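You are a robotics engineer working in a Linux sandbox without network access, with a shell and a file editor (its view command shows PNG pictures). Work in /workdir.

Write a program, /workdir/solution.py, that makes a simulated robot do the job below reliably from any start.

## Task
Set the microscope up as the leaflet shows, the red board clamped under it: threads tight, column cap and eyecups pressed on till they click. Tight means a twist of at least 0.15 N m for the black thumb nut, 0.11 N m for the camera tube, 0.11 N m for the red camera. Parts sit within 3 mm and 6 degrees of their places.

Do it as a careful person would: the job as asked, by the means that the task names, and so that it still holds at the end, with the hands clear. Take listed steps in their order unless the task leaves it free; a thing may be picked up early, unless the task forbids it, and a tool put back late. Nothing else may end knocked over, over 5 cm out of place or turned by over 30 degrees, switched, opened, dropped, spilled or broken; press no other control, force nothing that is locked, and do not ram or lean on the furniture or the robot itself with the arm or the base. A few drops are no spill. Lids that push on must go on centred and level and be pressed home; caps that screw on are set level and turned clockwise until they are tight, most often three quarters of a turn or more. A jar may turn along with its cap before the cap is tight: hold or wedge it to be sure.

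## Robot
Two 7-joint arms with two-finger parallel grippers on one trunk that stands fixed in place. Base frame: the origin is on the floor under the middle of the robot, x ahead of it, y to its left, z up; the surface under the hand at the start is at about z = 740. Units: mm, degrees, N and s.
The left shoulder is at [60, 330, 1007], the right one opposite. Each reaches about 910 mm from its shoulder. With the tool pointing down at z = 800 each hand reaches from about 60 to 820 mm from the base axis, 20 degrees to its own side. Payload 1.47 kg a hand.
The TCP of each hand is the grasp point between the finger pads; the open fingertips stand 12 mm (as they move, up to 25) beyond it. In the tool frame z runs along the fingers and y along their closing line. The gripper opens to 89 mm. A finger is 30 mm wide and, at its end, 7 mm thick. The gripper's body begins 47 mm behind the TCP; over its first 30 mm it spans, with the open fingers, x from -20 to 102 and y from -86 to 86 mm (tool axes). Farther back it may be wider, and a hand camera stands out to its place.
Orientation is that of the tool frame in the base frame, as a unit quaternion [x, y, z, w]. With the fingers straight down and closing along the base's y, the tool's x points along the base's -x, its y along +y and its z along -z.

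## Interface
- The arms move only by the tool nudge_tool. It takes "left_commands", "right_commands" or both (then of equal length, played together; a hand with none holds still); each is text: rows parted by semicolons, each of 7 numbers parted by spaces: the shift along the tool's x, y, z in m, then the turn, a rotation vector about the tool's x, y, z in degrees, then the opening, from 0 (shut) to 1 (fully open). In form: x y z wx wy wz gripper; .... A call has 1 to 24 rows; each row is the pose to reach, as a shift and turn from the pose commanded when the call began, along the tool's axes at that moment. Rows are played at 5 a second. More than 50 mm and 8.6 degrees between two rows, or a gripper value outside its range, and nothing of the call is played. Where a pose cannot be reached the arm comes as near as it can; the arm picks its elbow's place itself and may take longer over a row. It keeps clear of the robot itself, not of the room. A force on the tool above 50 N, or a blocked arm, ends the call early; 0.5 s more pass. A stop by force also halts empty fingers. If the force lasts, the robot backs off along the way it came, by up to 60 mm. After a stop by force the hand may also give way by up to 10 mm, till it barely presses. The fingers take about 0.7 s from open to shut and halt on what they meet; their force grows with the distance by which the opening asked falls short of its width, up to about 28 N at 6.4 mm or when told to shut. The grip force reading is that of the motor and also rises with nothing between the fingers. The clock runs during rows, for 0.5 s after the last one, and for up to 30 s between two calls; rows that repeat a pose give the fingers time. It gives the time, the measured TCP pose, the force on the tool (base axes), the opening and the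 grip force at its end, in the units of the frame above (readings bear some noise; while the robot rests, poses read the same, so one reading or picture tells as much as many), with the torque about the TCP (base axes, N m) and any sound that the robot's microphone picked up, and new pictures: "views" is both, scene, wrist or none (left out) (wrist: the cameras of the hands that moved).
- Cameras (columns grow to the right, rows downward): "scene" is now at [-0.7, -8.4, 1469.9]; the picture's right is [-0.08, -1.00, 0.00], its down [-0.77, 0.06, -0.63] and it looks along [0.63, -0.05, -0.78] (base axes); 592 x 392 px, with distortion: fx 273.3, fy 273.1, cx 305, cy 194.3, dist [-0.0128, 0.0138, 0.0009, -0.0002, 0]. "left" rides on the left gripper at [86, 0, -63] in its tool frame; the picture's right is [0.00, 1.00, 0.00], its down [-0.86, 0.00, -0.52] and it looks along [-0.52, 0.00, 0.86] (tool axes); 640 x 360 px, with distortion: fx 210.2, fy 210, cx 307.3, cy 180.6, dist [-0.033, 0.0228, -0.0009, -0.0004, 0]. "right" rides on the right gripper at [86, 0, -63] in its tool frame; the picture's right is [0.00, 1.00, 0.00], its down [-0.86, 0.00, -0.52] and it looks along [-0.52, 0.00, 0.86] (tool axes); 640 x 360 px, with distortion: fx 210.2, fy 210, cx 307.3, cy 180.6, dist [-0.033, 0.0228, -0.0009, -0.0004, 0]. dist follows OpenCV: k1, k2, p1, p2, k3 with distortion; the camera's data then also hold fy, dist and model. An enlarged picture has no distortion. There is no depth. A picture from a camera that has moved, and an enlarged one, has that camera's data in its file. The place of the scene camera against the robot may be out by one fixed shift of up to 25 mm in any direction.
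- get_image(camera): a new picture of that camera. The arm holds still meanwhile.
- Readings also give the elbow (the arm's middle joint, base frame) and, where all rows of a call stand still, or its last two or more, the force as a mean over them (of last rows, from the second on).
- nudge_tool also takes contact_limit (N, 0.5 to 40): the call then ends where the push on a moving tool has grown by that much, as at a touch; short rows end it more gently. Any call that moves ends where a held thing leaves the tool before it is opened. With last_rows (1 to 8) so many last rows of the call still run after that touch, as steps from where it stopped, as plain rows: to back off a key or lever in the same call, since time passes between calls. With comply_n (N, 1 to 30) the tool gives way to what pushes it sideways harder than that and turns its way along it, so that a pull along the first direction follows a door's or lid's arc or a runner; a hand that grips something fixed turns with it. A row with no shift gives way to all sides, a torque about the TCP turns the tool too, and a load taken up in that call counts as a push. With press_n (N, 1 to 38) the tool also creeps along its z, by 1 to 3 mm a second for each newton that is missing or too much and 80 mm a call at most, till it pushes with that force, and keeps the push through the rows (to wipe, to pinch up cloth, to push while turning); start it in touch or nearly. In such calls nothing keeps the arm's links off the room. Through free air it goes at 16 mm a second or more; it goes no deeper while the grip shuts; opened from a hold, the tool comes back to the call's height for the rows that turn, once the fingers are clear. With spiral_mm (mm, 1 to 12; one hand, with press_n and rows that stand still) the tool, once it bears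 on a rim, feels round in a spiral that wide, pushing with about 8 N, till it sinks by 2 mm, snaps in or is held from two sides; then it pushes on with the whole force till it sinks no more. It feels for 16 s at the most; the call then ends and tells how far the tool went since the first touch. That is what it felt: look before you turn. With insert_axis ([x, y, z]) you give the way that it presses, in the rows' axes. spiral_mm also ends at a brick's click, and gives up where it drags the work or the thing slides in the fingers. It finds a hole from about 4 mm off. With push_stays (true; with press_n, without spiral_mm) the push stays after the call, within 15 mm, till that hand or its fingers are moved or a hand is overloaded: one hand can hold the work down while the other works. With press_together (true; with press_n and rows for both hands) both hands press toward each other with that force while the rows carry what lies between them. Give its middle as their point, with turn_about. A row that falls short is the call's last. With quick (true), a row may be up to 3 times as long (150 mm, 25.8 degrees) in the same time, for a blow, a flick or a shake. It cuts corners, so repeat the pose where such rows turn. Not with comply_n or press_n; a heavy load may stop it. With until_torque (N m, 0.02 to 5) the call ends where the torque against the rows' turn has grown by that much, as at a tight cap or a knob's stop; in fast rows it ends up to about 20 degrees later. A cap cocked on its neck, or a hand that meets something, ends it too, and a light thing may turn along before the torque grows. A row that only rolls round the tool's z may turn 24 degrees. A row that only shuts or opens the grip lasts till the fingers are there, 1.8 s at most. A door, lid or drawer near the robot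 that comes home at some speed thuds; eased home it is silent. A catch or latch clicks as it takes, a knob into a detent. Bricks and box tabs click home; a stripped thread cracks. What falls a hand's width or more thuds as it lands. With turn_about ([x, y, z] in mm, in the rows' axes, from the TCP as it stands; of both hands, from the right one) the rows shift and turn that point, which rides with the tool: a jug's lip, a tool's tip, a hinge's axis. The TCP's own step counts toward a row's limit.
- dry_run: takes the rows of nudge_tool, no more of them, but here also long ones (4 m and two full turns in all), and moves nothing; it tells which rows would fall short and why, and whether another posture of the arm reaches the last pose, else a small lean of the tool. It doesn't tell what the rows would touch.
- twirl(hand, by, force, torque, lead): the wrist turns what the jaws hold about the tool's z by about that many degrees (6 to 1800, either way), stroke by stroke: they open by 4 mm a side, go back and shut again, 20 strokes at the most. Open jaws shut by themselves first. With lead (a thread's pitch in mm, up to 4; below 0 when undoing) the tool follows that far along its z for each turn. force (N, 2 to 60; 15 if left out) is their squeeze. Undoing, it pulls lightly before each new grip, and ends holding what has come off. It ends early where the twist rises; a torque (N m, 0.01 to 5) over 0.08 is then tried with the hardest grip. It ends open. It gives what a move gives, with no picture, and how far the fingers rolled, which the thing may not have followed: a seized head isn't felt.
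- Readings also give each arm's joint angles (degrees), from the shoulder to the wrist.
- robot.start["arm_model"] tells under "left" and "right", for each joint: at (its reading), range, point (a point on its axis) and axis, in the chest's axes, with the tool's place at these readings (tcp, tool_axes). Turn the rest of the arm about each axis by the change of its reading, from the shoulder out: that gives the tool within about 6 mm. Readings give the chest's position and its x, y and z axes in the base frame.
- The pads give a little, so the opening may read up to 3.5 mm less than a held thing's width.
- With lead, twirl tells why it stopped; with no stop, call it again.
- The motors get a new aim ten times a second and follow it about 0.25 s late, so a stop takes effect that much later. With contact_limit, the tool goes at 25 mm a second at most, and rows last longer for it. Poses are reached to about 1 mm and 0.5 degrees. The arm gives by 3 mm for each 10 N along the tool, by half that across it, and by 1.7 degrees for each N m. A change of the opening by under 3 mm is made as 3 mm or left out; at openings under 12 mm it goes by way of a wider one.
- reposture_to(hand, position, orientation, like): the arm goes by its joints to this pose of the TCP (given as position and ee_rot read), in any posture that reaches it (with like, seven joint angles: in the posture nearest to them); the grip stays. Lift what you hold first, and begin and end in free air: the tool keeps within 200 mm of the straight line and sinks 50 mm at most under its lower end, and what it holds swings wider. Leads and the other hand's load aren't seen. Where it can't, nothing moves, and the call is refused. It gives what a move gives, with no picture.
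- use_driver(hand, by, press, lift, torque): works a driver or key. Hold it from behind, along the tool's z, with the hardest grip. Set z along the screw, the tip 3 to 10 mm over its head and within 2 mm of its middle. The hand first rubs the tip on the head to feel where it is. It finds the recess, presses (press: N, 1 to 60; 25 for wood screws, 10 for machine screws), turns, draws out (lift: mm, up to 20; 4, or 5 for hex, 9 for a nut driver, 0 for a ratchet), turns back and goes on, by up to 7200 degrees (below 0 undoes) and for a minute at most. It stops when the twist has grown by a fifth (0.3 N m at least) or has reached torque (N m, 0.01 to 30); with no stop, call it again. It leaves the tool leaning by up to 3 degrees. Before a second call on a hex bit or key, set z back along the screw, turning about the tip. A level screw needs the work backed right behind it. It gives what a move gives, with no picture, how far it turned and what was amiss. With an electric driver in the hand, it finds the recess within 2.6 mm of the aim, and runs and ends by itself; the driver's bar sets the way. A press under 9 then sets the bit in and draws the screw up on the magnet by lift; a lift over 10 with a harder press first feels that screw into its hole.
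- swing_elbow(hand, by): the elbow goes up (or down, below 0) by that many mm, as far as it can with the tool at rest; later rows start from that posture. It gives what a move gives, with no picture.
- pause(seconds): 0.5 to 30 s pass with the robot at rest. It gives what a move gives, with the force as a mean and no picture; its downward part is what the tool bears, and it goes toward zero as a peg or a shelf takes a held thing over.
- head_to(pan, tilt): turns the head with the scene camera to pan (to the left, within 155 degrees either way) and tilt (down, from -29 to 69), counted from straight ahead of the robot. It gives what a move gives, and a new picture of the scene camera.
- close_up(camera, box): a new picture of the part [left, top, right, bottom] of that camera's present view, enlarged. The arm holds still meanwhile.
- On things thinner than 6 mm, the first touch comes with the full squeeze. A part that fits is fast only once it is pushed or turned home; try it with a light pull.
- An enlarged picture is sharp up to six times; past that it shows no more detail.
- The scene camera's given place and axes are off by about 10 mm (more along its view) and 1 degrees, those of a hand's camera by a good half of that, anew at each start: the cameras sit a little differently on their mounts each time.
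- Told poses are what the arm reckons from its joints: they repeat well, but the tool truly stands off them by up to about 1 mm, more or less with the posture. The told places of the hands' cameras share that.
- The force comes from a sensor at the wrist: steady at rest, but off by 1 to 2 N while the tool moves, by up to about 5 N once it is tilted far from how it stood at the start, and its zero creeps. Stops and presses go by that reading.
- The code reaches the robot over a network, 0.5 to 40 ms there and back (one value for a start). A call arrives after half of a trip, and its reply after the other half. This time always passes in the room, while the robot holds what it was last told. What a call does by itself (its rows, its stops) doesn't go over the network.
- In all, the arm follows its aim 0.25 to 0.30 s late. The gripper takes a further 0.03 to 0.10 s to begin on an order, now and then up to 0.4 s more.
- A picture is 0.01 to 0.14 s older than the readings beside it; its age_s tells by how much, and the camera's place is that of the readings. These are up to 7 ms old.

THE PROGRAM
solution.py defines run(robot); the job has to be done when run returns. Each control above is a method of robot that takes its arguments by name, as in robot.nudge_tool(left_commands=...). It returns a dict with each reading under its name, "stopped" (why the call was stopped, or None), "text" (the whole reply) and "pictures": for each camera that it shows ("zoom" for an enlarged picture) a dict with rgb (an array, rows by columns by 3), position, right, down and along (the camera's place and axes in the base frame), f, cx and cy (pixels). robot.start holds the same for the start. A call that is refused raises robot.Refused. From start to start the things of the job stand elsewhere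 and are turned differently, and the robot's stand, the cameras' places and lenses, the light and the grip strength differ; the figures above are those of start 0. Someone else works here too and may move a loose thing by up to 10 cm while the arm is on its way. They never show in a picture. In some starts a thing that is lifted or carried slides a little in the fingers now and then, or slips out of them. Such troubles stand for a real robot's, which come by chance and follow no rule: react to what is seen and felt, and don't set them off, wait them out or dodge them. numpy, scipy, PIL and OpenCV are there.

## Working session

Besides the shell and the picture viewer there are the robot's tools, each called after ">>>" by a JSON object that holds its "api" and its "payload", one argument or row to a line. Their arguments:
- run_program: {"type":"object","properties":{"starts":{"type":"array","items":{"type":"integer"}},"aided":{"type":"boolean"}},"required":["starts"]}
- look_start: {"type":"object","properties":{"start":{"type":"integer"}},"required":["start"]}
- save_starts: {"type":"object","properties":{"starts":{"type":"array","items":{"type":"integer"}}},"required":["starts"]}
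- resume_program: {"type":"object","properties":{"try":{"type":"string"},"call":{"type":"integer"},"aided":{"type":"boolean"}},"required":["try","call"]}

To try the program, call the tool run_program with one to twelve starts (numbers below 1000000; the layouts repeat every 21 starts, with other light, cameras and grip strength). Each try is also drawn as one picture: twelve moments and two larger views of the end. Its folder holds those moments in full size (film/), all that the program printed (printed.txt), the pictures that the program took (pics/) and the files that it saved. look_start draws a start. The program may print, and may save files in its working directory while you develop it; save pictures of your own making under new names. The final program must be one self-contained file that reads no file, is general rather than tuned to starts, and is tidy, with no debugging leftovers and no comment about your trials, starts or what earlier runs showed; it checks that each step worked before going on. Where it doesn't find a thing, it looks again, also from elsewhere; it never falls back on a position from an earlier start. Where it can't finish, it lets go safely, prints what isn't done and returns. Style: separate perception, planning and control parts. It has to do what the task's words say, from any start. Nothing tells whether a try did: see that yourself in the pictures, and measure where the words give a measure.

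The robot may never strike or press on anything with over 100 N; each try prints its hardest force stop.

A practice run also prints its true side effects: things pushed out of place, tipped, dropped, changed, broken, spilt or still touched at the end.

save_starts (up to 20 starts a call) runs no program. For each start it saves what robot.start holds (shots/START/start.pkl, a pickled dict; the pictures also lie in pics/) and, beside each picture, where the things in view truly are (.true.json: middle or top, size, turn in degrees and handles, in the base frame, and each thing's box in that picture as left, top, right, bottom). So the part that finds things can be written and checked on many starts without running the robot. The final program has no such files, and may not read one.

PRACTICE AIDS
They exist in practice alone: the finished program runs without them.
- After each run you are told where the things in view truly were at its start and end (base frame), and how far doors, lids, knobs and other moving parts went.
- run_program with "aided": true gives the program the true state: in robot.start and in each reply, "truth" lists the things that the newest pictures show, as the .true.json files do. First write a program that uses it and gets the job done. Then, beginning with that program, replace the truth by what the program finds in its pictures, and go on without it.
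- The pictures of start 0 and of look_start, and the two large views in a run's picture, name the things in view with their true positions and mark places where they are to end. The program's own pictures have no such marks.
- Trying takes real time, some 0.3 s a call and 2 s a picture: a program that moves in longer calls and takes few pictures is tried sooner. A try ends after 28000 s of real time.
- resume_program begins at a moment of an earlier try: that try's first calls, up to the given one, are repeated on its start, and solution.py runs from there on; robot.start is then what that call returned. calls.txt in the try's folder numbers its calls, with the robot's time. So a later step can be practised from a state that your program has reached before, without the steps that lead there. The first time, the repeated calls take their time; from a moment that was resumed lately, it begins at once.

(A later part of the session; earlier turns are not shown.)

```bash
cd /workdir/src; cat 70_job.py
```

```text
# =====================================================================================
# Control: the job
# =====================================================================================

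SURVEY_BOX, FINGER_BOXES = (125, 0, 489, 205), ((70, 195, 300, 324), (315, 195, 545, 324))


class Job:
    def __init__(self, robot):
        arms, chest = robot.start['arm_model'], robot.start['chest position']
        limbs = [Limb(name, Joints(arms[name], chest)) for name in ('left', 'right')]
        self.hands, self.scene = {limb.name: Hand(robot, limb) for limb in limbs}, Scene()
        self.planner = Planner(limbs, self.scene)
        self.leg, self.surveys, self.doubts = None, 0, {}

    # ----- looking

    def go_home(self, hand):
        """Brings an empty hand home: round the things if it can, else upward and then by its joints."""
        if gap(hand.frame, hand.limb.home)[0] > 20:
            for _ in range(4):
                with suppress(Trouble):
                    hand.travel(hand.limb.home, self.scene)
                    break
                hand.glide(moved(hand.aim, 40 * Z), stride=10, contact_limit=15)
            hand.unwind()

    def survey_views(self, boxes=()):
        """Pictures of the whole table, each time from other places, and of the boxes in each hand's first view."""
        views, extras = [], []
        for hand in self.hands.values():
            hand.opening = WIDEST
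            for index, frame in enumerate(self.planner.survey_frames(hand.limb, self.surveys)):
                with suppress(Trouble):
                    hand.travel(frame, self.scene)
                extras += [hand.view(box) for box in boxes if index == 0]
                views.append(hand.view(SURVEY_BOX))
            self.go_home(hand)
        self.surveys += 1
        return views, extras

    def wanted(self):
        return [KINDS[step.kind] for step in self.planner.open_steps()]

    def first_survey(self):
        for hand in self.hands.values():
            self.go_home(hand)
        views = []
        for _ in SURVEY_PATTERNS:
            more, finger_views = self.survey_views(() if self.scene.placed else FINGER_BOXES)
            views += more
            if not self.scene.placed:
                self.scene.find_fixtures(views, finger_views)
            if self.scene.placed and (self.scene.find_loose(self.wanted(), views) or self.surveys > 1):
                return
        raise Trouble('the base is not found')

    def look_at(self, thing, limbs, shunned=None):
        """A close view of the thing from a place of its own, as a list that is empty if there is no such place."""
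        limb, frame = self.planner.viewpoint(thing, limbs, shunned)
        if limb is None:
            return []
        hand = self.hands[limb.name]
        hand.opening = WIDEST
        hand.travel(frame, self.scene)
        return [hand.view_of(surroundings(thing, 15))]

    def inspect(self, step):
        """Looks closely at the things for a step that have been seen only from afar."""
        for thing in set(self.planner.things_for(step)) - self.scene.sighted:
            views = self.look_at(thing, self.planner.limbs)
            if views and not self.scene.refit(thing, views):
                self.scene.things.remove(thing)
            for hand in self.hands.values():
                self.go_home(hand)

    def locate(self, hand, view, mouth, parent):
        """Fits the microscope, and the parent on it, to a close view and to a wide one round the mouth of a seat."""
        views = [view, hand.view_of(square(mouth, 130))]
        if not self.scene.refit_stand(views):
            raise Trouble('the microscope is not where it was')
        if parent != 'base':
            things = [self.scene.placed[name] for name in family(parent) if name in self.scene.placed]
            self.scene.refit_placed(things, views, (0.8, 0.3))

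    def sight(self, hand, points=()):
        """Looks how the held thing sits in the fingers; gives the view, which also shows the points."""
        thing = hand.load
        view = hand.view_of(np.vstack([surroundings(thing, 6), *points]))
        thing.frame = view.tool @ hand.held
        if not self.scene.refit_held(thing, view) and thing.kind.soft:
            raise Slip('it is not in the fingers')
        hand.held = inverse(view.tool) @ thing.frame
        return view

    def check(self, hand, thing, step):
        """Looks, if need be from two places, whether the thing sits on its seat."""
        parent, eye, errors = self.scene.placed[step.parent], None, []
        felt = level_with(inverse(parent.frame) @ thing.frame, step.seat)
        for _ in range(2):
            views = [hand.view_of(surroundings(thing, 15))] if eye is None else self.look_at(thing, [hand.limb], eye)
            for view in views:
                self.locate(hand, view, thing.frame, step.parent)
                seat, thing.frame, eye = parent.frame @ step.seat, parent.frame @ felt, view.eye
                if step.twist:
                    seat = seat @ turn(Z, heading(thing.frame[:3, 0] @ seat[:3, :3]))
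                support = self.scene.refit_seated(thing, views)
                heed_mark(thing, self.scene.evidence(views, self.scene.others(thing)))
                distance, angle = thing.kind.apart(thing.frame, seat)
                across = thing.kind.apart(level_with(thing.frame, seat), seat)[0]
                if support > Guess.FAIR:
                    errors.append(max(distance / 5, angle / step.lean, across / 2.7 if step.drop else 0))
                    if np.mean(errors) < 1:
                        return
        raise Trouble('it does not sit in its place')

    # ----- handling

    def approach(self, plan, step):
        """Brings a hand close over a thing, looking at it on the way; gives the leg that is to follow."""
        leg, last, views = None, None, []
        for _ in range(5):
            leg = leg or plan(step)
            if leg is None:
                self.clear_hands()
                self.inspect(step)
                leg = plan(step)
            if leg is None:
                self.planner.dare()
                leg = plan(step)
            if leg is None:
                raise NoLeg('it is not found, or no hand can take it')
            if last and last.limb is not leg.limb:
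                self.go_home(self.hands[last.limb.name])
            hand, thing, views = self.hands[leg.limb.name], leg.thing, views[-1:] * bool(last and last.thing is leg.thing)
            hand.opening, last = WIDEST if leg.pick.station.standoff > 120 else leg.pick.opening, leg
            hand.travel(leg.pick.hover, self.scene)
            for back in (None, 65):
                if back:
                    hand.opening = leg.pick.opening
                    hand.glide(leg.pick.tool @ shift(z=-back))
                views.append(hand.view_of(surroundings(thing, 6 if back else 20)))
                if not self.scene.refit(thing, views) and not leg.in_place:
                    self.scene.things.remove(thing)
                    raise Trouble('it is not where it was')
                frame = thing.kind.nearest(thing.frame, leg.pick.frame)
                near = np.less(gap(frame, leg.pick.frame), (15, 30)).all()
                near &= leg.in_place or not self.planner.is_guided(thing, leg.put.station.step, True)
                visit = near and self.planner.rechecked(leg, replace(leg.pick, frame=frame))
                leg = visit and replace(leg, pick=visit)
                if not leg:
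                    break
            else:
                return leg
        raise Trouble('no grasp holds up to a close look')

    def grip(self, hand, leg):
        visit, thing = leg.pick, leg.thing
        hand.opening, near = visit.opening, visit.tool @ shift(z=-4)
        hand.glide(visit.tool @ shift(z=-35))
        deepest = visit.tool @ shift(z=leg.grasp.grope)
        hand.play(hand.steps(hand.aim, near, 4) + hand.steps(near, deepest, 1.2), contact_limit=6)
        if carry(inverse(visit.tool), hand.frame[:3, 3])[2] < -3:
            hand.limb.shunned.append(visit.tool)
            raise Trouble('the fingers met something')
        hand.set_opening(0.72 * leg.grasp.width if thing.kind.soft else 0)
        if not thing.kind.soft and not -5 - leg.grasp.yielding < hand.width - leg.grasp.width < 5:
            hand.limb.shunned.append(visit.tool)
            raise Trouble('the fingers did not get hold of it')
        off = twist_of(inverse(hand.frame) @ visit.tool) * (1, 0, 1, 0, 1, 0)
        hand.load, hand.held = thing, frame_of(off) @ inverse(leg.grasp.tool)

    def lift(self, hand, visit):
        if not hand.glide(visit.lifted, stride=5, contact_limit=18):
            hand.glide(visit.tool, stride=5, contact_limit=18)
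            hand.load = None
            raise Trouble('it does not come free')

    def release(self, hand, visit):
        hand.set_opening(visit.opening)
        hand.glide(hand.aim @ shift(z=-min(visit.station.standoff, 100)), stride=15)

    def put_down(self, hand, visit):
        thing = hand.load
        hand.travel(visit.lifted, self.scene)
        self.sight(hand)
        lower(hand, visit.frame @ inverse(hand.held), unit(visit.station.way_out), 8, 7)
        thing.frame = visit.rest
        self.release(hand, visit)

    def seat(self, hand, leg):
        """Brings the held thing onto its seat, as far as it goes without force; gives the force on the free tool."""
        visit, step = leg.put, leg.put.station.step
        parent = self.scene.placed[step.parent]
        place = inverse(parent.frame) @ visit.frame
        hand.travel(visit.lifted, self.scene)
        for _ in range(3):
            known, mouth = parent.frame, parent.frame @ place @ shift(z=step.guided)
            self.locate(hand, self.sight(hand, square(mouth, 20)), mouth, step.parent)
            if step.blind and gap(known, parent.frame)[0] < 7:
                parent.frame = blend(known, parent.frame, 0.35)
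            frame, grasp, free = parent.frame @ place, replace(leg.grasp, tool=inverse(hand.held)), hand.force
            slid = np.greater(gap(grasp.tool, leg.grasp.tool), (4 + grasp.grope, 5)).any()
            if slid and not self.planner.rechecked(replace(leg, grasp=grasp), replace(visit, frame=frame)):
                raise Trouble('it has slid too far in the fingers')
            target, axis, width = frame @ grasp.tool, frame[:3, 2], hand.width
            if insert(hand, target, axis, step, free) and hand.width > width - 5:
                return free
            hand.glide(moved(hand.aim, axis * (step.guided + 25 - (hand.aim - target)[:3, 3] @ axis)), stride=8)
        raise Trouble('it does not go in')

    def seat_of(self, step):
        return self.scene.placed[step.parent].frame @ step.seat

    def install(self, hand, leg):
        """Seats the held thing and makes it fast; where that is in doubt, tries once more before it goes on."""
        thing, visit, step = leg.thing, leg.put, leg.put.station.step
        hand.clicked, doubt = False, None
        free = hand.force if leg.in_place else self.seat(hand, leg)
        if step.press:
            hand.push(-visit.frame[:3, 2], 8, 5)
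        if step.twist:
            screwing = Screwing(hand, step, replace(visit, frame=self.seat_of(step)), free)
            if not (screwing.tighten() if step.mate in (None, *self.scene.placed) else screwing.snug()):
                doubt = 'it is not felt to be tight'
                hand.limb.shunned.append(visit.tool)
        else:
            hand.relax(free)
            if step.drop:
                hand.bear(free - 4 * visit.frame[:3, 2])
        self.release(hand, visit)
        for _ in range(2 * bool(step.press)):
            if not hand.clicked:
                self.press_home(hand, thing, step)
        if step.press and not hand.clicked:
            doubt = 'no click was heard'
        again = self.doubts.pop(step.name, None)
        if doubt:
            self.doubts[step.name] = doubt
        if doubt and step.twist and not again:
            raise Trouble(doubt)
        if doubt or not (step.twist or step.press):
            self.check(hand, thing, step)
        seat = self.seat_of(step)
        thing.frame = level_with(thing.kind.nearest(thing.frame, seat), seat)
        self.scene.placed[step.name] = thing

    def press_home(self, hand, thing, step):
        """Presses along the thing's axis, slanting toward the microscope's middle plane so as not to twist it."""
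        seat, base = self.seat_of(step), self.scene.placed['base'].frame
        thing.frame = level_with(thing.frame, seat)
        target = self.planner.pressing_frame(hand.limb, thing, step.press, hand.frame)
        if target is None:
            raise Trouble('there is no room to press it')
        hand.opening = step.press
        hand.travel(moved(target, 30 * seat[:3, 2]), self.scene)
        press(hand, target, seat[:3, 2], unit(seat[:3, 2] + base[:3, 1] * (inverse(base) @ seat)[1, 3] / 150))
        hand.opening = 60
        hand.glide(hand.aim @ shift(z=-30))

    def move(self, plan, step):
        """Does the leg that the plan gives, and brings the hand home."""
        self.leg = leg = self.approach(plan, step)
        hand = self.hands[leg.limb.name]
        try:
            self.grip(hand, leg)
            if not leg.in_place:
                self.lift(hand, leg.pick)
            if leg.put.station.step:
                self.install(hand, leg)
            else:
                self.put_down(hand, leg.put)
        except Slip:
            self.lose(hand, leg)
            raise
        self.go_home(hand)

    # ----- troubles

    def lose(self, hand, leg):
        """Forgets where a thing that has slipped is, unless it can only have gone down its guide."""
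        thing, step, hand.load = leg.thing, leg.put.station.step, None
        if not self.planner.is_guided(thing, step):
            self.scene.things = self.scene.others(thing)
        elif not step.twist:
            thing.frame = leg.put.rest

    def clear(self, hand):
        """Puts back what the hand holds, and brings it home."""
        for _ in range(3):
            try:
                if hand.load and not self.planner.is_guided(hand.load, self.leg.put.station.step, True):
                    self.put_down(hand, self.leg.pick)
                elif gap(hand.frame, hand.limb.home)[0] > 20:
                    hand.set_opening(hand.width + 9)
                    hand.glide(hand.aim @ shift(z=-50), stride=10, contact_limit=15)
                return self.go_home(hand)
            except Slip:
                self.lose(hand, self.leg)
            except Trouble:
                hand.glide(moved(hand.aim, 40 * Z), stride=10, contact_limit=15)

    def clear_hands(self):
        for hand in self.hands.values():
            self.clear(hand)

    def persist(self, action, step, tries):
        """Tries an action for a step; after each trouble clears the hands and looks over the table anew."""
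        for left in reversed(range(tries)):
            try:
                return action(step)
            except Trouble as trouble:
                print(f'{step.name}: {trouble}')
                self.clear_hands()
                if not left:
                    raise
                views, _ = self.survey_views()
                self.scene.refit_stand(views)
                self.scene.find_loose(self.wanted() + [KINDS[step.kind]] * isinstance(trouble, NoLeg), views)

    # ----- the steps

    def fetch_early(self, step):
        if self.planner.early_leg(step):
            self.move(self.planner.early_leg, step)

    def set_up(self, step):
        for _ in range(6):
            if step.name not in self.scene.placed:
                self.move(self.planner.next_leg, step)
        if step.name not in self.scene.placed:
            raise Trouble('it does not get to its seat')

    def do(self, step):
        urgent = self.planner.open_steps()[1:] if step.kind == 'arm' else []
        for _ in range(2):
            urgent = [later for later in urgent if self.planner.is_urgent(later)]
            for later in urgent[::-1]:
                with suppress(Trouble):
                    self.persist(self.fetch_early, later, 3)
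            urgent = [later for later in urgent if not self.scene.sighted & set(self.planner.things_for(later)[:1])]
        self.persist(self.set_up, step, 8)
        self.planner.start_afresh()
        for snug in (other for other in STEPS if other.mate == step.name):
            self.scene.placed.pop(snug.name).frame = self.seat_of(snug)
            self.do(snug)


def run(robot):
    job = Job(robot)
    try:
        job.first_survey()
        for step in STEPS:
            job.do(step)
    except Trouble as trouble:
        print(f'Stopped: {trouble}.')
    undone = [step.name for step in job.planner.open_steps()] + [f'{name} ({doubt})' for name, doubt in job.doubts.items()]
    print('Not done: ' + '; '.join(undone) if undone else 'The microscope is set up.')
```

```bash
cd /workdir/src; cat 50_plan.py
```

```text
# =====================================================================================
# Planning: the leaflet's steps, and where each thing can be held
# =====================================================================================

@dataclass(eq=False)
class Step:
    """A thing of this kind goes to a seat on an earlier one, guided over the last mm of its way down.

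    It has gone in if it bears less than the leeway short of its seat. It is let go the drop above its seat, or pressed
    by fingertips that far apart, or turned on a thread till tight. With a mate it is left snug till that one is tight,
    as the two share a load. In a blind step it hides its seat. If it is seen to lean by more than the given angle, it
    rides on something.
    """
    name: str
    kind: str
    parent: str
    seat: np.ndarray
    guided: float
    leeway: float = 3.5
    drop: float = 0.0
    press: float = 0.0
    lead: float = 0.0
    twist: float = 0.0
    mate: str = None
    blind: bool = False
    lean: float = 6.0


def pair(kind, parent, seats, *lengths, **more):
    return [Step(f'{side} {kind}', kind, parent.format(side), seat, *lengths, **more)
            for side, seat in zip(('left', 'right'), seats)]


STEPS = [
    Step('holder', 'holder', 'base', shift(z=DECK), 5, lean=1.5),
    Step('board', 'board', 'holder', shift(z=14), 2, drop=3.2),
    *pair('clamp', 'holder', [shift(0, STUD_Y * side, 15.8) for side in SIDES], 15.5, drop=4),
    Step('left nut', 'nut', 'holder', shift(0, STUD_Y, 23.8), 11, 9.5, lead=1, twist=0.15, mate='right nut'),
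    Step('right nut', 'nut', 'holder', shift(0, -STUD_Y, 23.8), 11, 9.5, lead=1, twist=0.15),
    Step('sleeve', 'sleeve', 'base', shift(COLUMN_X, 0, 30), COLUMN_TOP - 30),
    Step('arm', 'arm', 'base', shift(COLUMN_X, 0, 140), COLUMN_TOP - 140),
    Step('cap', 'cap', 'base', shift(COLUMN_X, 0, COLUMN_TOP - 11), 11, 9.5, press=14),
    Step('zoom', 'zoom', 'arm', shift(-COLUMN_X, 0, -18), 49),
    Step('head', 'head', 'zoom', shift(-2.6, 0, 88.5), 19),
    *pair('eyepiece', 'head', [mouth @ shift(z=-20) for mouth in MOUTHS], 20),
    *pair('eyecup', '{} eyepiece', [shift(z=42)] * 2, 6, 8, press=25),
    Step('tube', 'tube', 'head', PORT, 7, 9, lead=1.8, twist=0.11),
    Step('camera', 'camera', 'tube', shift(z=35), 7, 9, lead=1.8, twist=0.11, blind=True),
    *pair('lamp', 'base', [shift(0, SOCKET_Y * side, DECK) @ turn(Z, -90 * side) for side in SIDES], 16, 7)]


def family(name):
    """The name of a step's thing, and those of all that it bears."""
    return [name, *(member for step in STEPS if step.parent == name for member in family(step.name))]


@dataclass
class Pinch:
    """Two opposite sides: the point between them, the line across, and how far past it the fingertips may go.

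    They grope on beyond that if nothing stops them. Only a firm pinch is good for bringing a thing to its seat.
    Where the thing may roll between the pads, they close further by the yielding.
    """
    middle: tuple
    headings: tuple
    width: float
    depths: tuple
    cost: float = 0.0
    steepest: float = 180.0
    firm: bool = True
    slants: tuple = (0,)
    grope: float = 0.0
    yielding: float = 0.0


def makeshift(middle, headings, width, depths):
    """A pinch that is good enough only to move a thing to a better place."""
    return Pinch(middle, headings, width, depths, 5, 60, False, grope=1.8)


def righting(middle, headings, width, depths, slants=(0,)):
    """A pinch from any side, by which a thing that has fallen over is turned up again."""
    return Pinch(middle, headings, width, depths, 4, 180, False, slants, 1.8)


def last_resort(pinch):
    """A pinch in which a heavy thing is apt to swing."""
    return replace(pinch, cost=pinch.cost + 6)


def by_ends(length, depths):
    return Pinch((0, 0, length / 2), (90,), length, depths, 5, 30, False, (90, -90), 1.8)


def askew(middle, faces, side):
    """Pinches over the edges of a square bar that lies too far off to be taken by its faces."""
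    widths = {angle: round(side * np.sqrt(2) * np.sin(np.radians(45 + angle))) for angle in (15, 27)}
    return [Pinch(middle, tuple(face + angle * way for face, way in product(faces, SIDES)), width, (5, 1), 7, 120, False,
                  grope=1.8, yielding=width - side) for angle, width in widths.items()]


ALL_ROUND = tuple(range(0, 180, 30))
PINCHES = {
    'holder': [Pinch((0, 0, 9), (0,), 52, (6.5, 3.5)),
               *(makeshift((0, STUD_Y * side, 28), ALL_ROUND, 6, (8, 4, 1)) for side in SIDES),
               righting((19, 0, 7), (0,), 14, (10, 6), (90, -90))],
    'board': [Pinch((0, 0, 1), (0,), 34, (3.2,), steepest=0), Pinch((0, 0, 1), (0,), 34, (-0.3,), 9, 0, grope=3.6),
              makeshift((0, 0, 1), (90,), 62, (2.7,)), Pinch((0, 0, 1), (90,), 62, (-0.3,), 9, 0, False, grope=3.6),
              *(makeshift((0, y, 1), (0,), 34, (3.2,)) for y in (0, 24, -24))],
    'clamp': [Pinch((0, 0, 6), (90,), 34, (4.5,), steepest=10), Pinch((0, 0, 6), (0,), 16, (4.5,), steepest=10),
              makeshift((0, 0, 6), (90,), 34, (4.5, 3)), makeshift((0, 0, 6), (0,), 16, (4.5, 3)),
              righting((4, 0, 6), (90,), 34, (3.5,))],
    'nut': [Pinch((0, 0, 8.5), (0,), 24, (6, 4.8, 3.5)), makeshift((0, 0, 8.5), (0,), 24, (1.5,)), by_ends(13, (8, 5)),
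            righting((0, 0, 6), (0,), 24, (4.5, 3))],
    'sleeve': [Pinch((0, 0, 98), (0,), 38, (18, 12, 7)), Pinch((0, 0, 65), (0,), 38, (14, 8), 1),
               makeshift((0, 0, 100), (45,), 53, (14, 8)), *askew((0, 0, 65), (0,), 38)],
    'arm': [Pinch((-6, 0, 45), (90,), 52, (14, 9)), Pinch((0, 0, 46), (0,), 52, (12, 7)),
            makeshift((0, 0, 48), (45, 135), 73, (12,)), righting((0, 0, 14), (90,), 52, (14, 9)),
            *(righting((-41, 35 * side, 16.4), (0,), 34, (6, 3), (0, 45, 90, 135)) for side in SIDES)],
    'cap': [Pinch((0, 0, 8.5), (0,), 34, (6.5, 5, 3.5)), makeshift((0, 0, 8.5), (45,), 48, (6, 3.5)),
            makeshift((0, 0, 8.5), (0,), 34, (0.5,)), by_ends(16, (10,)),
            *(righting((0, 0, z), (0,), 34, (6, 3.5)) for z in (4, 11))],
    'zoom': [Pinch((0, 0, 98), (0, 90), 46, (10, 7, 4)), Pinch((0, 0, 72), ALL_ROUND, 56.4, (14, 8), 0.5, 42),
             Pinch((0, 0, 51.5), ALL_ROUND, 65.5, (14, 8), 5, 105, False),
             makeshift((0, 0, 99), (45, 135), 65, (10, 6)), righting((0, 0, 26), ALL_ROUND, 54, (10,))],
    'head': [Pinch((12, 0, 42), (90,), 54, (16, 11, 7)), last_resort(makeshift((17.4, 0, 65), ALL_ROUND, 20, (2,))),
             makeshift((9, 0, 50), (30, 150), 72, (8,)), righting((2.6, 0, 5), (0, 90), 34, (9, 5)),
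             *(last_resort(righting((-40.6, 31 * side, 71), (across,), 30, (11, 7), (slant,)))
               for side in SIDES for across, slant in ((0, 30), (50, 20), (90, 0), (130, -20)))],
    'eyepiece': [Pinch((0, 0, 34), (0,), 30, (11, 8, 5)), by_ends(48, (9, 5)), righting((0, 0, 24), (0,), 30, (8, 5))],
    'eyecup': [Pinch((0, 0, 11), (0,), 35, (8, 6, 4)), makeshift((0, 0, 11), (0,), 35, (2,)), by_ends(14, (10, 6)),
               righting((0, 0, 4), (0,), 34, (6, 4))],
    'tube': [Pinch((0, 0, 21), (0,), 29, (14, 10, 6)), Pinch((0, 0, 28), (0,), 29, (8, 5), 2, firm=False),
             by_ends(41.5, (9, 5)), Pinch((0, 0, 19), (90,), 47, (9, 5), 9, 150, False, (40, -40)),
             righting((0, 0, 9), (0,), 29, (8, 5))],
    'camera': [Pinch((0, 0, 28), (0,), 46, (15, 10)), makeshift((0, 0, 30), (45,), 62, (12,)), by_ends(43, (9, 5))],
    'lamp': [Pinch((0, 0, 30), (0, 90), 24, (11, 8, 5)), makeshift((0, 0, 30), (45, 135), 33.5, (10, 6)),
             makeshift((0, 0, 62), ALL_ROUND, 6.6, (12,)), makeshift((25, 0, 80), (90,), 18, (12, 8)),
             *askew((0, 0, 24), (0, 90), 24)]}
SLOPES = (8, 15, 22, 28, 35, 42, 50, 60, 75, 90, 105, 120, 133, 145, 158)
LEANS = (0, *(side * lean for lean in SLOPES for side in SIDES), 180)


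@dataclass(eq=False)
class Grasp:
    """The tool's frame in the frame of the thing that it holds."""
    tool: np.ndarray
    width: float
    cost: float
    firm: bool
    grope: float
    yielding: float


@lru_cache(maxsize=None)
def grasps_of(kind):
    grasps = []
    for pinch in PINCHES[kind.name]:
        flips = (0, 180)[:1 + (kind.symmetry % 2 or any(pinch.middle[:2]))]
        for across, flip, slant in product(pinch.headings, flips, pinch.slants):
            closing = pose(pinch.middle) @ turn(Z, across - 90) @ turn(X, slant) @ turn(Z, flip)
            for lean, aside, depth in product(LEANS, (0, -8, 8), pinch.depths):
                if abs(lean) <= pinch.steepest:
                    tool = closing @ turn(Y, 180 + lean) @ shift(-aside, 0, depth - fingertip(pinch.width))
                    cost = min(abs(lean) / 25, 3) + 0.12 * (pinch.depths[0] - depth) + abs(aside) * (0.04 if lean else 0.2)
                    grasps.append(Grasp(tool, pinch.width, pinch.cost + cost, pinch.firm, pinch.grope, pinch.yielding))
    return grasps


# =====================================================================================
# Planning: the reach of the arms and the room that they need
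# =====================================================================================

DOWN = turn(Y, 180)


def beads(start, end, radius):
    """Balls (rows of centre and radius) along a line."""
    count = int(np.linalg.norm(np.subtract(end, start)) / min(radius, 18)) + 2
    return np.c_[np.linspace(start, end, count), np.full(count, radius)]


@lru_cache(maxsize=200)
def hand_balls(width, spacing=5):
    """Balls that cover the gripper, its camera and the wrist, in the tool's frame."""
    rims = Shape(finger_solids(width), spacing).edges
    rows = [rims[rims[:, 9] == 0][:, [0, 1, 2, 9]],
            beads((91, -3, -68), (91, 3, -68), 19), beads((88, 0, -80), (33, 0, -118), 12),
            beads((-42, -10, -96), (-42, 10, -96), 20), beads((0, 0, -140), (0, 0, -180), 40),
            beads((0, 0, -200), (0, 0, -245), 44)]
    rows += [beads((x, radius - 54, z), (x, 54 - radius, z), radius)
             for x, z, radius in ((12, -57, 11), (-12, -57, 11), (0, -56, 10), (0, -80, 26), (0, -112, 35))]
    knuckle = [np.interp(width, (0, 22, 44, 67, WIDEST), values) for values in ((45, 56, 65, 74, 81), (-42, -48, -55, -63, -71))]
    tip, half = fingertip(width), width / 2
    for side in SIDES:
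        rows.append(beads((26, side * 30, -52), (26, side * 40, -52), 6))
        rows += [beads((x, side * (half + 9), tip - 45), (x, side * 20, -76), 7) for x in (-9, 9)]
        bends = [(0, side * y, z) for y, z in ((half + 10, tip - 36), (half + 26, tip - 61), knuckle, (45, -91))]
        rows += [beads(start, end, 9) for start, end in zip(bends, bends[1:])]
    return np.vstack(rows)


@lru_cache(maxsize=None)
def outer_balls(width):
    """Those of the hand's balls that a flat surface can touch first."""
    balls = hand_balls(width)
    return balls[np.unique((balls[:, :3] @ Probe.SIGHTS.T + balls[:, 3:]).argmax(axis=0))]


def shape_balls(shape, frame):
    """Balls that cover a shape at a frame."""
    points = probe_of(shape, 200).points[:3].T
    return np.c_[carry(frame, points), np.full(len(points), shape.radius / 25)]


def spread_balls(frames, balls):
    """The balls, given in a frame, at each of the frames."""
    centres = balls[:, :3] @ frames[:, :3, :3].swapaxes(1, 2) + frames[:, None, :3, 3]
    return np.concatenate([centres, np.broadcast_to(balls[:, 3:], (*centres.shape[:2], 1))], axis=2)


def clearance(balls, bodies, enough):
    """For each set of balls, its least distance from the bodies, up to what is enough."""
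    rows = np.ascontiguousarray(balls.reshape(-1, 4).T)
    centres, radii, least = rows[:3], rows[3], np.full(rows.shape[1], float(enough))
    span = (centres - radii).min(axis=1), (centres + radii).max(axis=1)
    for body in bodies:
        centre, (low, high) = body.centre, body.shape.bounds
        if np.linalg.norm(centre - centre.clip(*span)) < body.shape.radius + enough:
            local = body.frame[:3, :3].T @ (centres - body.frame[:3, 3:])
            near = np.flatnonzero(np.maximum(low[:, None] - local, local - high[:, None]).max(axis=0) < radii + enough)
            if len(near):
                least[near] = np.minimum(least[near], body.shape.distance(local[:, near].T) - radii[near])
    return least.reshape(balls.shape[:2]).min(axis=1)


def headroom(balls):
    return (balls[..., 2] - balls[..., 3]).min(axis=-1) - TABLE


def resemble(frames, model):
    """Which of the frames are within about 20 degrees and a finger's length of the model."""
    near = np.linalg.norm((frames - model)[..., :3, 3], axis=-1) < 60
    return near & (np.sum((frames * model)[..., :3, :3], axis=(-2, -1)) > 2.87)


def excess(values, easy, limit):
    """A cost that grows from 0 at the easy value to 1 at the limit, and is infinite beyond."""
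    share = np.maximum((np.asarray(values) - easy) / (limit - easy), 0)
    return np.where(share > 1, np.inf, share ** 2)


class Joints:
    """An arm's joints as the robot tells them. They follow the tool by the least motion, and shun their ends."""

    HOME = np.array([-134.0, 67, 139, 131, -39, 105, -104])

    def __init__(self, model, chest):
        self.zero, (self.low, self.high) = np.array(model['at']), np.transpose(model['range'])
        self.points, self.axes = np.add(model['point'], chest), unit(model['axis'])
        self.tool = pose(np.add(model['tcp'], chest), np.transpose(model['tool_axes']))

    def links(self, angles):
        """The tool's frame, and a point and the direction of each axis."""
        swings = Rotation.from_rotvec(self.axes * (angles - self.zero)[:, None], degrees=True).as_matrix()
        frame, points, axes = pose(), [], []
        for point, axis, swing in zip(self.points, self.axes, swings):
            points.append(carry(frame, point))
            axes.append(frame[:3, :3] @ axis)
            frame = frame @ pose(point - swing @ point, swing)
        return frame @ self.tool, np.array(points), np.array(axes)

    def follow(self, frames):
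        """The angles and the points of the joints as the tool goes from home through the frames."""
        angles = self.HOME
        for frame in np.repeat(frames, 2, axis=0):
            tool, points, axes = self.links(angles)
            miss = np.r_[(frame - tool)[:3, 3] / 300, Rotation.from_matrix(frame[:3, :3] @ tool[:3, :3].T).as_rotvec()]
            effect = np.c_[np.cross(axes, tool[:3, 3] - points) / 300, axes].T
            ease = 0.1 * (angles.clip(self.low + 30, self.high - 30) - angles)
            wanted = np.linalg.solve(effect @ effect.T + 1e-4 * np.eye(6), np.degrees(miss) - effect @ ease)
            angles = angles + ease + effect.T @ wanted
            yield angles, points


class Limb:
    """What one arm can reach with its elbow up and out. A state is a tool's position, lean and unwound yaw."""

    UPPER, FORE, FORE_BEND, TOOL, OFFSET, SWIVEL = 297.7, 351.2, np.radians(12.7), 246.8, 76.0, np.radians(30)
    WIDE_MARGIN, NARROW_MARGIN = 20, 4
< truncated lines 294-608 >
...[index][1].width)
                heights = rows[index, :, :3] @ balls[:, :3].T + rows[index, :, 3:] - balls[:, 3]
                clear[index] &= heights.min(axis=1) > TABLE + 1.2
            self.fits[key] = np.nonzero(clear)
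        return self.fits[key]

    def screen(self, station):
        """The hopeful cost of each hold at each of the station's frames, by reach and by height over the table."""
        hopes = np.full((len(self.holds), len(station.frames)), np.inf)
        holds, spins = self.fitting(station)
        for limb in {limb for limb, _ in self.holds}:
            own = np.array([self.holds[hold][0] is limb for hold in holds], bool)
            frames = np.array(station.frames)[spins[own]]
            ways = np.concatenate(station.sweeps(frames, frames @ self.tools[holds[own]], 2))
            costs = limb.strain(ways).max(axis=0) + np.where(np.ptp(limb.roll(ways)[1], axis=0) > 180, np.inf, 0)
            hopes[holds[own], spins[own]] = costs + [self.holds[hold][1].cost / 2 + station.cost + 0.01 for hold in holds[own]]
        return hopes

    def visit(self, station, limb, grasp, frame):
        """The visit with the opening that suits best, and what its closeness to other things costs."""
        tool = frame @ grasp.tool
        empty, laden = station.sweeps(frame, tool, 13)
        best, bodies = (np.inf, None), [*self.bodies, *station.crowd]
        for rank, slack in enumerate(station.gaps):
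            span = 2 * np.linalg.norm(self.kind.shape.hull[:, :2], axis=1).max() if station.stroke else grasp.width
            opening = round(min(span + 2 * slack, WIDEST), 1)
            least = np.inf if suits(self.kind, grasp, opening) else 0
            for frames, width in ((laden[:1], grasp.width), (empty, opening), (laden, grasp.width)):
                if least > 0.7:
                    balls = limb.balls(frames, hand_balls(width))
                    least = min(least, clearance(balls, bodies, 12).min(), 12 * (headroom(balls).min() > 1))
            cost = rank + 4 * excess(-least, -12, -0.7) ** 2
            if cost < best[0]:
                best = (cost, Visit(station, frame, tool, opening))
            if cost < 1:
                break
        return best

    def confirm(self, place, hold):
        """Replaces the hopeful cost of a hold at a station by the true one; gives the visit if that is no worse."""
        station, hopes, hope = self.stations[place], self.hopes[place][hold], self.costs[place, hold]
        while np.isfinite(hopes.min()) and (place, hold, hopes.argmin()) not in self.visits:
            spin = hopes.argmin()
            cost, self.visits[place, hold, spin] = self.visit(station, *self.holds[hold], station.frames[spin])
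            hopes[spin] += cost
        self.costs[place, hold] = hopes.min()
        return self.visits.get((place, hold, hopes.argmin())) if hopes.min() <= hope < np.inf else None

    def cheapest(self, fewest):
        """The cost of the route that seems cheapest, and its legs as rows of place, hold and next place."""
        best, routes, found = np.r_[0, np.full(len(self.stations) - 1, np.inf)], [[]] * len(self.stations), (np.inf, [])
        for count in range(1, 5):
            places = np.flatnonzero(best < found[0])
            if not len(places):
                break
            offers = best[places, None] + self.costs[places]
            arrivals = offers.min(axis=0) + self.costs
            holds, best = arrivals.argmin(axis=1), arrivals.min(axis=1)
            origins = places[offers[:, holds].argmin(axis=0)]
            routes = [routes[origin] + [(origin, hold, end)] for end, (origin, hold) in enumerate(zip(origins, holds))]
            if count >= fewest and best[1] < found[0]:
                found = (best[1], routes[1])
            best[:2] = np.inf
        return found

    def shun(self, place, limb, tool):
        """Makes those of an arm's holds dearer that bring its tool to the station much as in this frame."""
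        rows = [row for row, hold in enumerate(self.holds) if hold[0] is limb]
        for spin, frame in enumerate(self.stations[place].frames):
            self.hopes[place][rows, spin] += 3 * resemble(self.tools[rows], inverse(frame) @ tool)
        self.costs[place] = self.hopes[place].min(axis=1)

    def route(self, fewest, passable):
        """The cost and the first leg of the cheapest route whose legs are all passable."""
        verdicts = {}
        while list(verdicts.values()).count(False) < 25 and (found := self.cheapest(fewest))[1]:
            cost, links = found
            calls = sorted((place, hold) for origin, hold, end in links for place in (origin, end))
            if not all(self.confirm(place, hold) for place, hold in calls):
                continue
            legs = [Leg(self.thing, *self.holds[hold], self.confirm(origin, hold), self.confirm(end, hold))
                    for origin, hold, end in links]
            for leg, (origin, hold, end) in sorted(zip(legs, links), key=lambda item: -item[0].lean):
                if (leg.pick, leg.put) not in verdicts:
                    verdicts[leg.pick, leg.put] = passable(leg)
                if not verdicts[leg.pick, leg.put]:
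                    self.hopes[origin][hold] = np.inf
                    self.shun(origin, leg.limb, leg.pick.tool)
                    self.shun(end, leg.limb, leg.put.tool)
                    break
            else:
                return cost, legs[0]
        return np.inf, None


# =====================================================================================
# Planning: what to do next
# =====================================================================================

SURVEY_LANES = {'left': (510, 300, 90), 'right': (-560, -340, -120)}
SURVEY_PATTERNS = ((0, 0, 0), (-40, 70, -22), (30, -40, 14))


class Planner:
    EASY = 10

    def __init__(self, limbs, scene):
        self.limbs, self.scene = limbs, scene

    def dare(self):
        for limb in self.limbs:
            limb.margin = limb.NARROW_MARGIN

    def start_afresh(self):
        for limb in self.limbs:
            limb.shunned, limb.margin = [], limb.WIDE_MARGIN

    def survey_frames(self, limb, pattern):
        """The tool's frames for pictures of its half of the table, moved outward where the microscope stands."""
        ahead, aside, yaw = SURVEY_PATTERNS[pattern % len(SURVEY_PATTERNS)] * np.array([1, limb.side, limb.side])
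        lanes = SURVEY_LANES[limb.name]
        for x, y, pitch in [(516, y, 0) for y in lanes] + [(685, y, 11) for y in lanes[::-1]]:
            attitude = turn(Z, yaw) @ turn(Y, -pitch) @ DOWN
            frames = np.array([shift(x + ahead, y + aside + limb.side * out, 1050) @ attitude
                               for out in (*range(0, 201, 25), -50, -100)])
            room = clearance(limb.balls(frames, hand_balls(WIDEST, 12)), self.scene.things, 40)
            yield from frames[np.isfinite(limb.strain(frames)) & (room > 30)][:1]

    def open_steps(self):
        return [step for step in STEPS if step.name not in self.scene.placed]

    def things_for(self, step):
        """The things that may serve for a step, the one on its own side first."""
        things = self.scene.loose(KINDS[step.kind])
        return sorted(things, key=lambda thing: thing.centre[1], reverse=not step.name.startswith('right'))

    def goal_of(self, step):
        seats, crowd = {name: thing.frame for name, thing in self.scene.placed.items()}, []
        for earlier in self.open_steps():
            seats[earlier.name] = seats[earlier.parent] @ earlier.seat
            if earlier is step:
                return seat_station(step, seats[step.name], tuple(crowd))
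            crowd.append(Body(KINDS[earlier.kind].shape, seats[earlier.name]))

    def is_guided(self, thing, step, threaded=False):
        """Whether the thing stands on the guide, or on the thread, of a step that is due."""
        if step is not self.open_steps()[0] or threaded and not step.twist:
            return False
        off = inverse(self.scene.placed[step.parent].frame @ step.seat) @ thing.frame
        return np.hypot(*off[:2, 3]) < 4 and -6 < off[2, 3] < step.guided and angle_between(off[:3, 2], Z) < 10

    def passable(self, leg, bodies):
        """Whether there are ways to the thing, on with it and home again, and whether the arm copes with them."""
        limb, pick, put, shape = leg.limb, leg.pick, leg.put, leg.thing.shape
        laden = np.vstack([hand_balls(leg.grasp.width, 12), shape_balls(shape, inverse(leg.grasp.tool))])
        stroke = put.frame @ turn(Z, -put.station.stroke) @ leg.grasp.tool
        parts = ((limb.home, pick.hover, hand_balls(WIDEST, 12), [Body(shape, pick.frame)], [pick.tool]),
                 (pick.lifted, put.lifted, laden, [], [put.tool, stroke, put.tool]),
                 (put.hover, limb.home, hand_balls(put.opening, 12), [Body(shape, put.frame)], []))
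        states = []
        for start, end, balls, more, then in parts:
            way = find_way(limb, start, end, balls, [*bodies, *more], self.scene.outline if balls is laden else None)
            if way is None:
                return False
            states += [*way, *map(limb.state, then)]
        return limb.copes(limb.along(states, 40, 7), bodies)

    def route(self, thing, stations, bodies, fewest=1):
        """The cost and the first leg of the best route of a thing from where it lies to the first station."""
        source, goal = lying_station(thing), stations[0]
        if self.is_guided(thing, goal.step, True):
            source = replace(goal, frames=[level_with(frame, thing.frame) for frame in goal.frames], standoff=100)
            stations = [source]
        elif np.linalg.norm(thing.frame[:3, 3] - goal.frames[0][:3, 3]) < 15:
            source = replace(source, way_out=goal.way_out, standoff=100)
        holds = [(limb, grasp) for limb in self.limbs for grasp in grasps_of(thing.kind)]
        return RouteSearch(thing, [source, *stations], holds, bodies).route(fewest, lambda leg: self.passable(leg, bodies))

    def first_leg(self, thing, step, bodies):
        """How to move the thing next: to its seat or, if that is hard or not yet due, to a better place."""
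        goal, due = self.goal_of(step), step is self.open_steps()[0]
        routes = [self.route(thing, [goal], bodies) if due else (np.inf, None)]
        if routes[0][0] > self.EASY:
            spares = spare_stations(thing, [*self.scene.things, *goal.crowd], self.scene.outline)
            routes.append(self.route(thing, [goal, *(replace(spare, crowd=goal.crowd) for spare in spares)], bodies, 2))
        return min(routes, key=lambda route: route[0])[1]

    def next_leg(self, step):
        """The next leg toward a step: of a thing of its kind or, where that is hemmed in, of a neighbour."""
        things = self.things_for(step)
        for thing in things:
            if leg := self.first_leg(thing, step, self.scene.others(thing)):
                return leg
        for thing in things:
            later = [(other, later) for later in self.open_steps()[1:] for other in self.things_for(later)[:1]]
            for other, its_step in sorted(later, key=lambda item: item[0].distance([thing.centre])[0])[:3]:
                if self.first_leg(thing, step, self.scene.others(thing, other)):
                    return self.first_leg(other, its_step, self.scene.others(other))

    def is_urgent(self, step):
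        """Whether the thing for a later step should be moved now, as the microscope will be in the way by then."""
        steps, goal = self.open_steps(), self.goal_of(step)
        gone = [thing for earlier in steps[:steps.index(step)] for thing in self.things_for(earlier)[:1]]
        for thing in self.things_for(step)[:1]:
            bodies = self.scene.others(thing, *gone)
            cost = self.route(thing, [goal], [*bodies, *goal.crowd])[0]
            return cost > self.EASY and (np.isinf(cost) or cost > self.route(thing, [goal], bodies)[0] + 1)
        return False

    def early_leg(self, step):
        for thing in self.things_for(step)[:1]:
            return self.first_leg(thing, step, self.scene.others(thing))

    def viewpoint(self, thing, limbs, shunned=None):
        """An arm, and a free frame of its tool from which the thing is in open view, and not as from the shunned eye."""
        frames = np.array([pose(thing.centre) @ turn(Z, yaw) @ turn(Y, 180 - lean) @ shift(z=-thing.shape.radius - 85)
                           for yaw in range(0, 360, 20) for lean in range(-30, 61, 15)])
        eyes, others, offers = (frames @ HAND_CAMERA)[:, :3, 3], self.scene.others(thing), []
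        points = carry(thing.frame, probe_of(thing.shape, 50).points[:3].T)
        for limb in limbs:
            room = clearance(limb.balls(frames, hand_balls(WIDEST, 12)), self.scene.things, 30)
            costs = limb.strain(frames) + 2 * excess(-room, -30, -10)
            if shunned is not None:
                costs += 6 * unit(eyes - thing.centre) @ unit(shunned - thing.centre)
            for index in np.argsort(costs)[:min(12, np.isfinite(costs).sum())]:
                hidden = np.any([other.hides(points, eyes[index]) for other in others], axis=0).mean()
                offers.append((costs[index] + 8 * hidden, limb, frames[index]))
        for _, limb, frame in sorted(offers, key=lambda offer: offer[0]):
            way = find_way(limb, limb.home, frame, hand_balls(WIDEST, 12), self.scene.things)
            if way and limb.copes(limb.along(way, 40, 7), self.scene.things):
                return limb, frame
        return None, None

    def rechecked(self, leg, visit):
        """The visit anew for the leg's grasp and the visit's frame, if it is still in reach and free."""
        station = replace(visit.station, frames=[visit.frame])
        search = RouteSearch(leg.thing, [station], [(leg.limb, leg.grasp)], self.scene.others(leg.thing))
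        return search.confirm(0, 0) or search.confirm(0, 0)

    def pressing_frame(self, limb, thing, opening, near):
        """The tool's frame that sets the lowest edges of its fingertips on the middle of the thing's top."""
        top = thing.frame @ shift(z=thing.shape.hull[:, 2].max() + 3.9)
        poses = list(product(range(0, 360, 15), range(-40, 41, 10)))
        frames = np.array([top @ turn(Z, spin) @ turn(Y, 180 + lean) @ shift(12 * np.sign(lean), 0, 3.9 - fingertip(opening))
                           for spin, lean in poses])
        ways = np.array([pose(thing.frame[:3, 2] * height) @ frames for height in (-4, 12, 30)])
        costs = limb.strain(ways).max(axis=0) + np.abs(poses)[:, 1] / 8 + np.abs(limb.roll(frames)[1] - limb.roll(near)[1]) / 200
        for way in ways:
            room = clearance(limb.balls(way, hand_balls(opening)), self.scene.others(thing), 12)
            costs += 2 * excess(-room, -12, -0.7) ** 2
        return frames[costs.argmin()] if np.isfinite(costs.min()) else None
```

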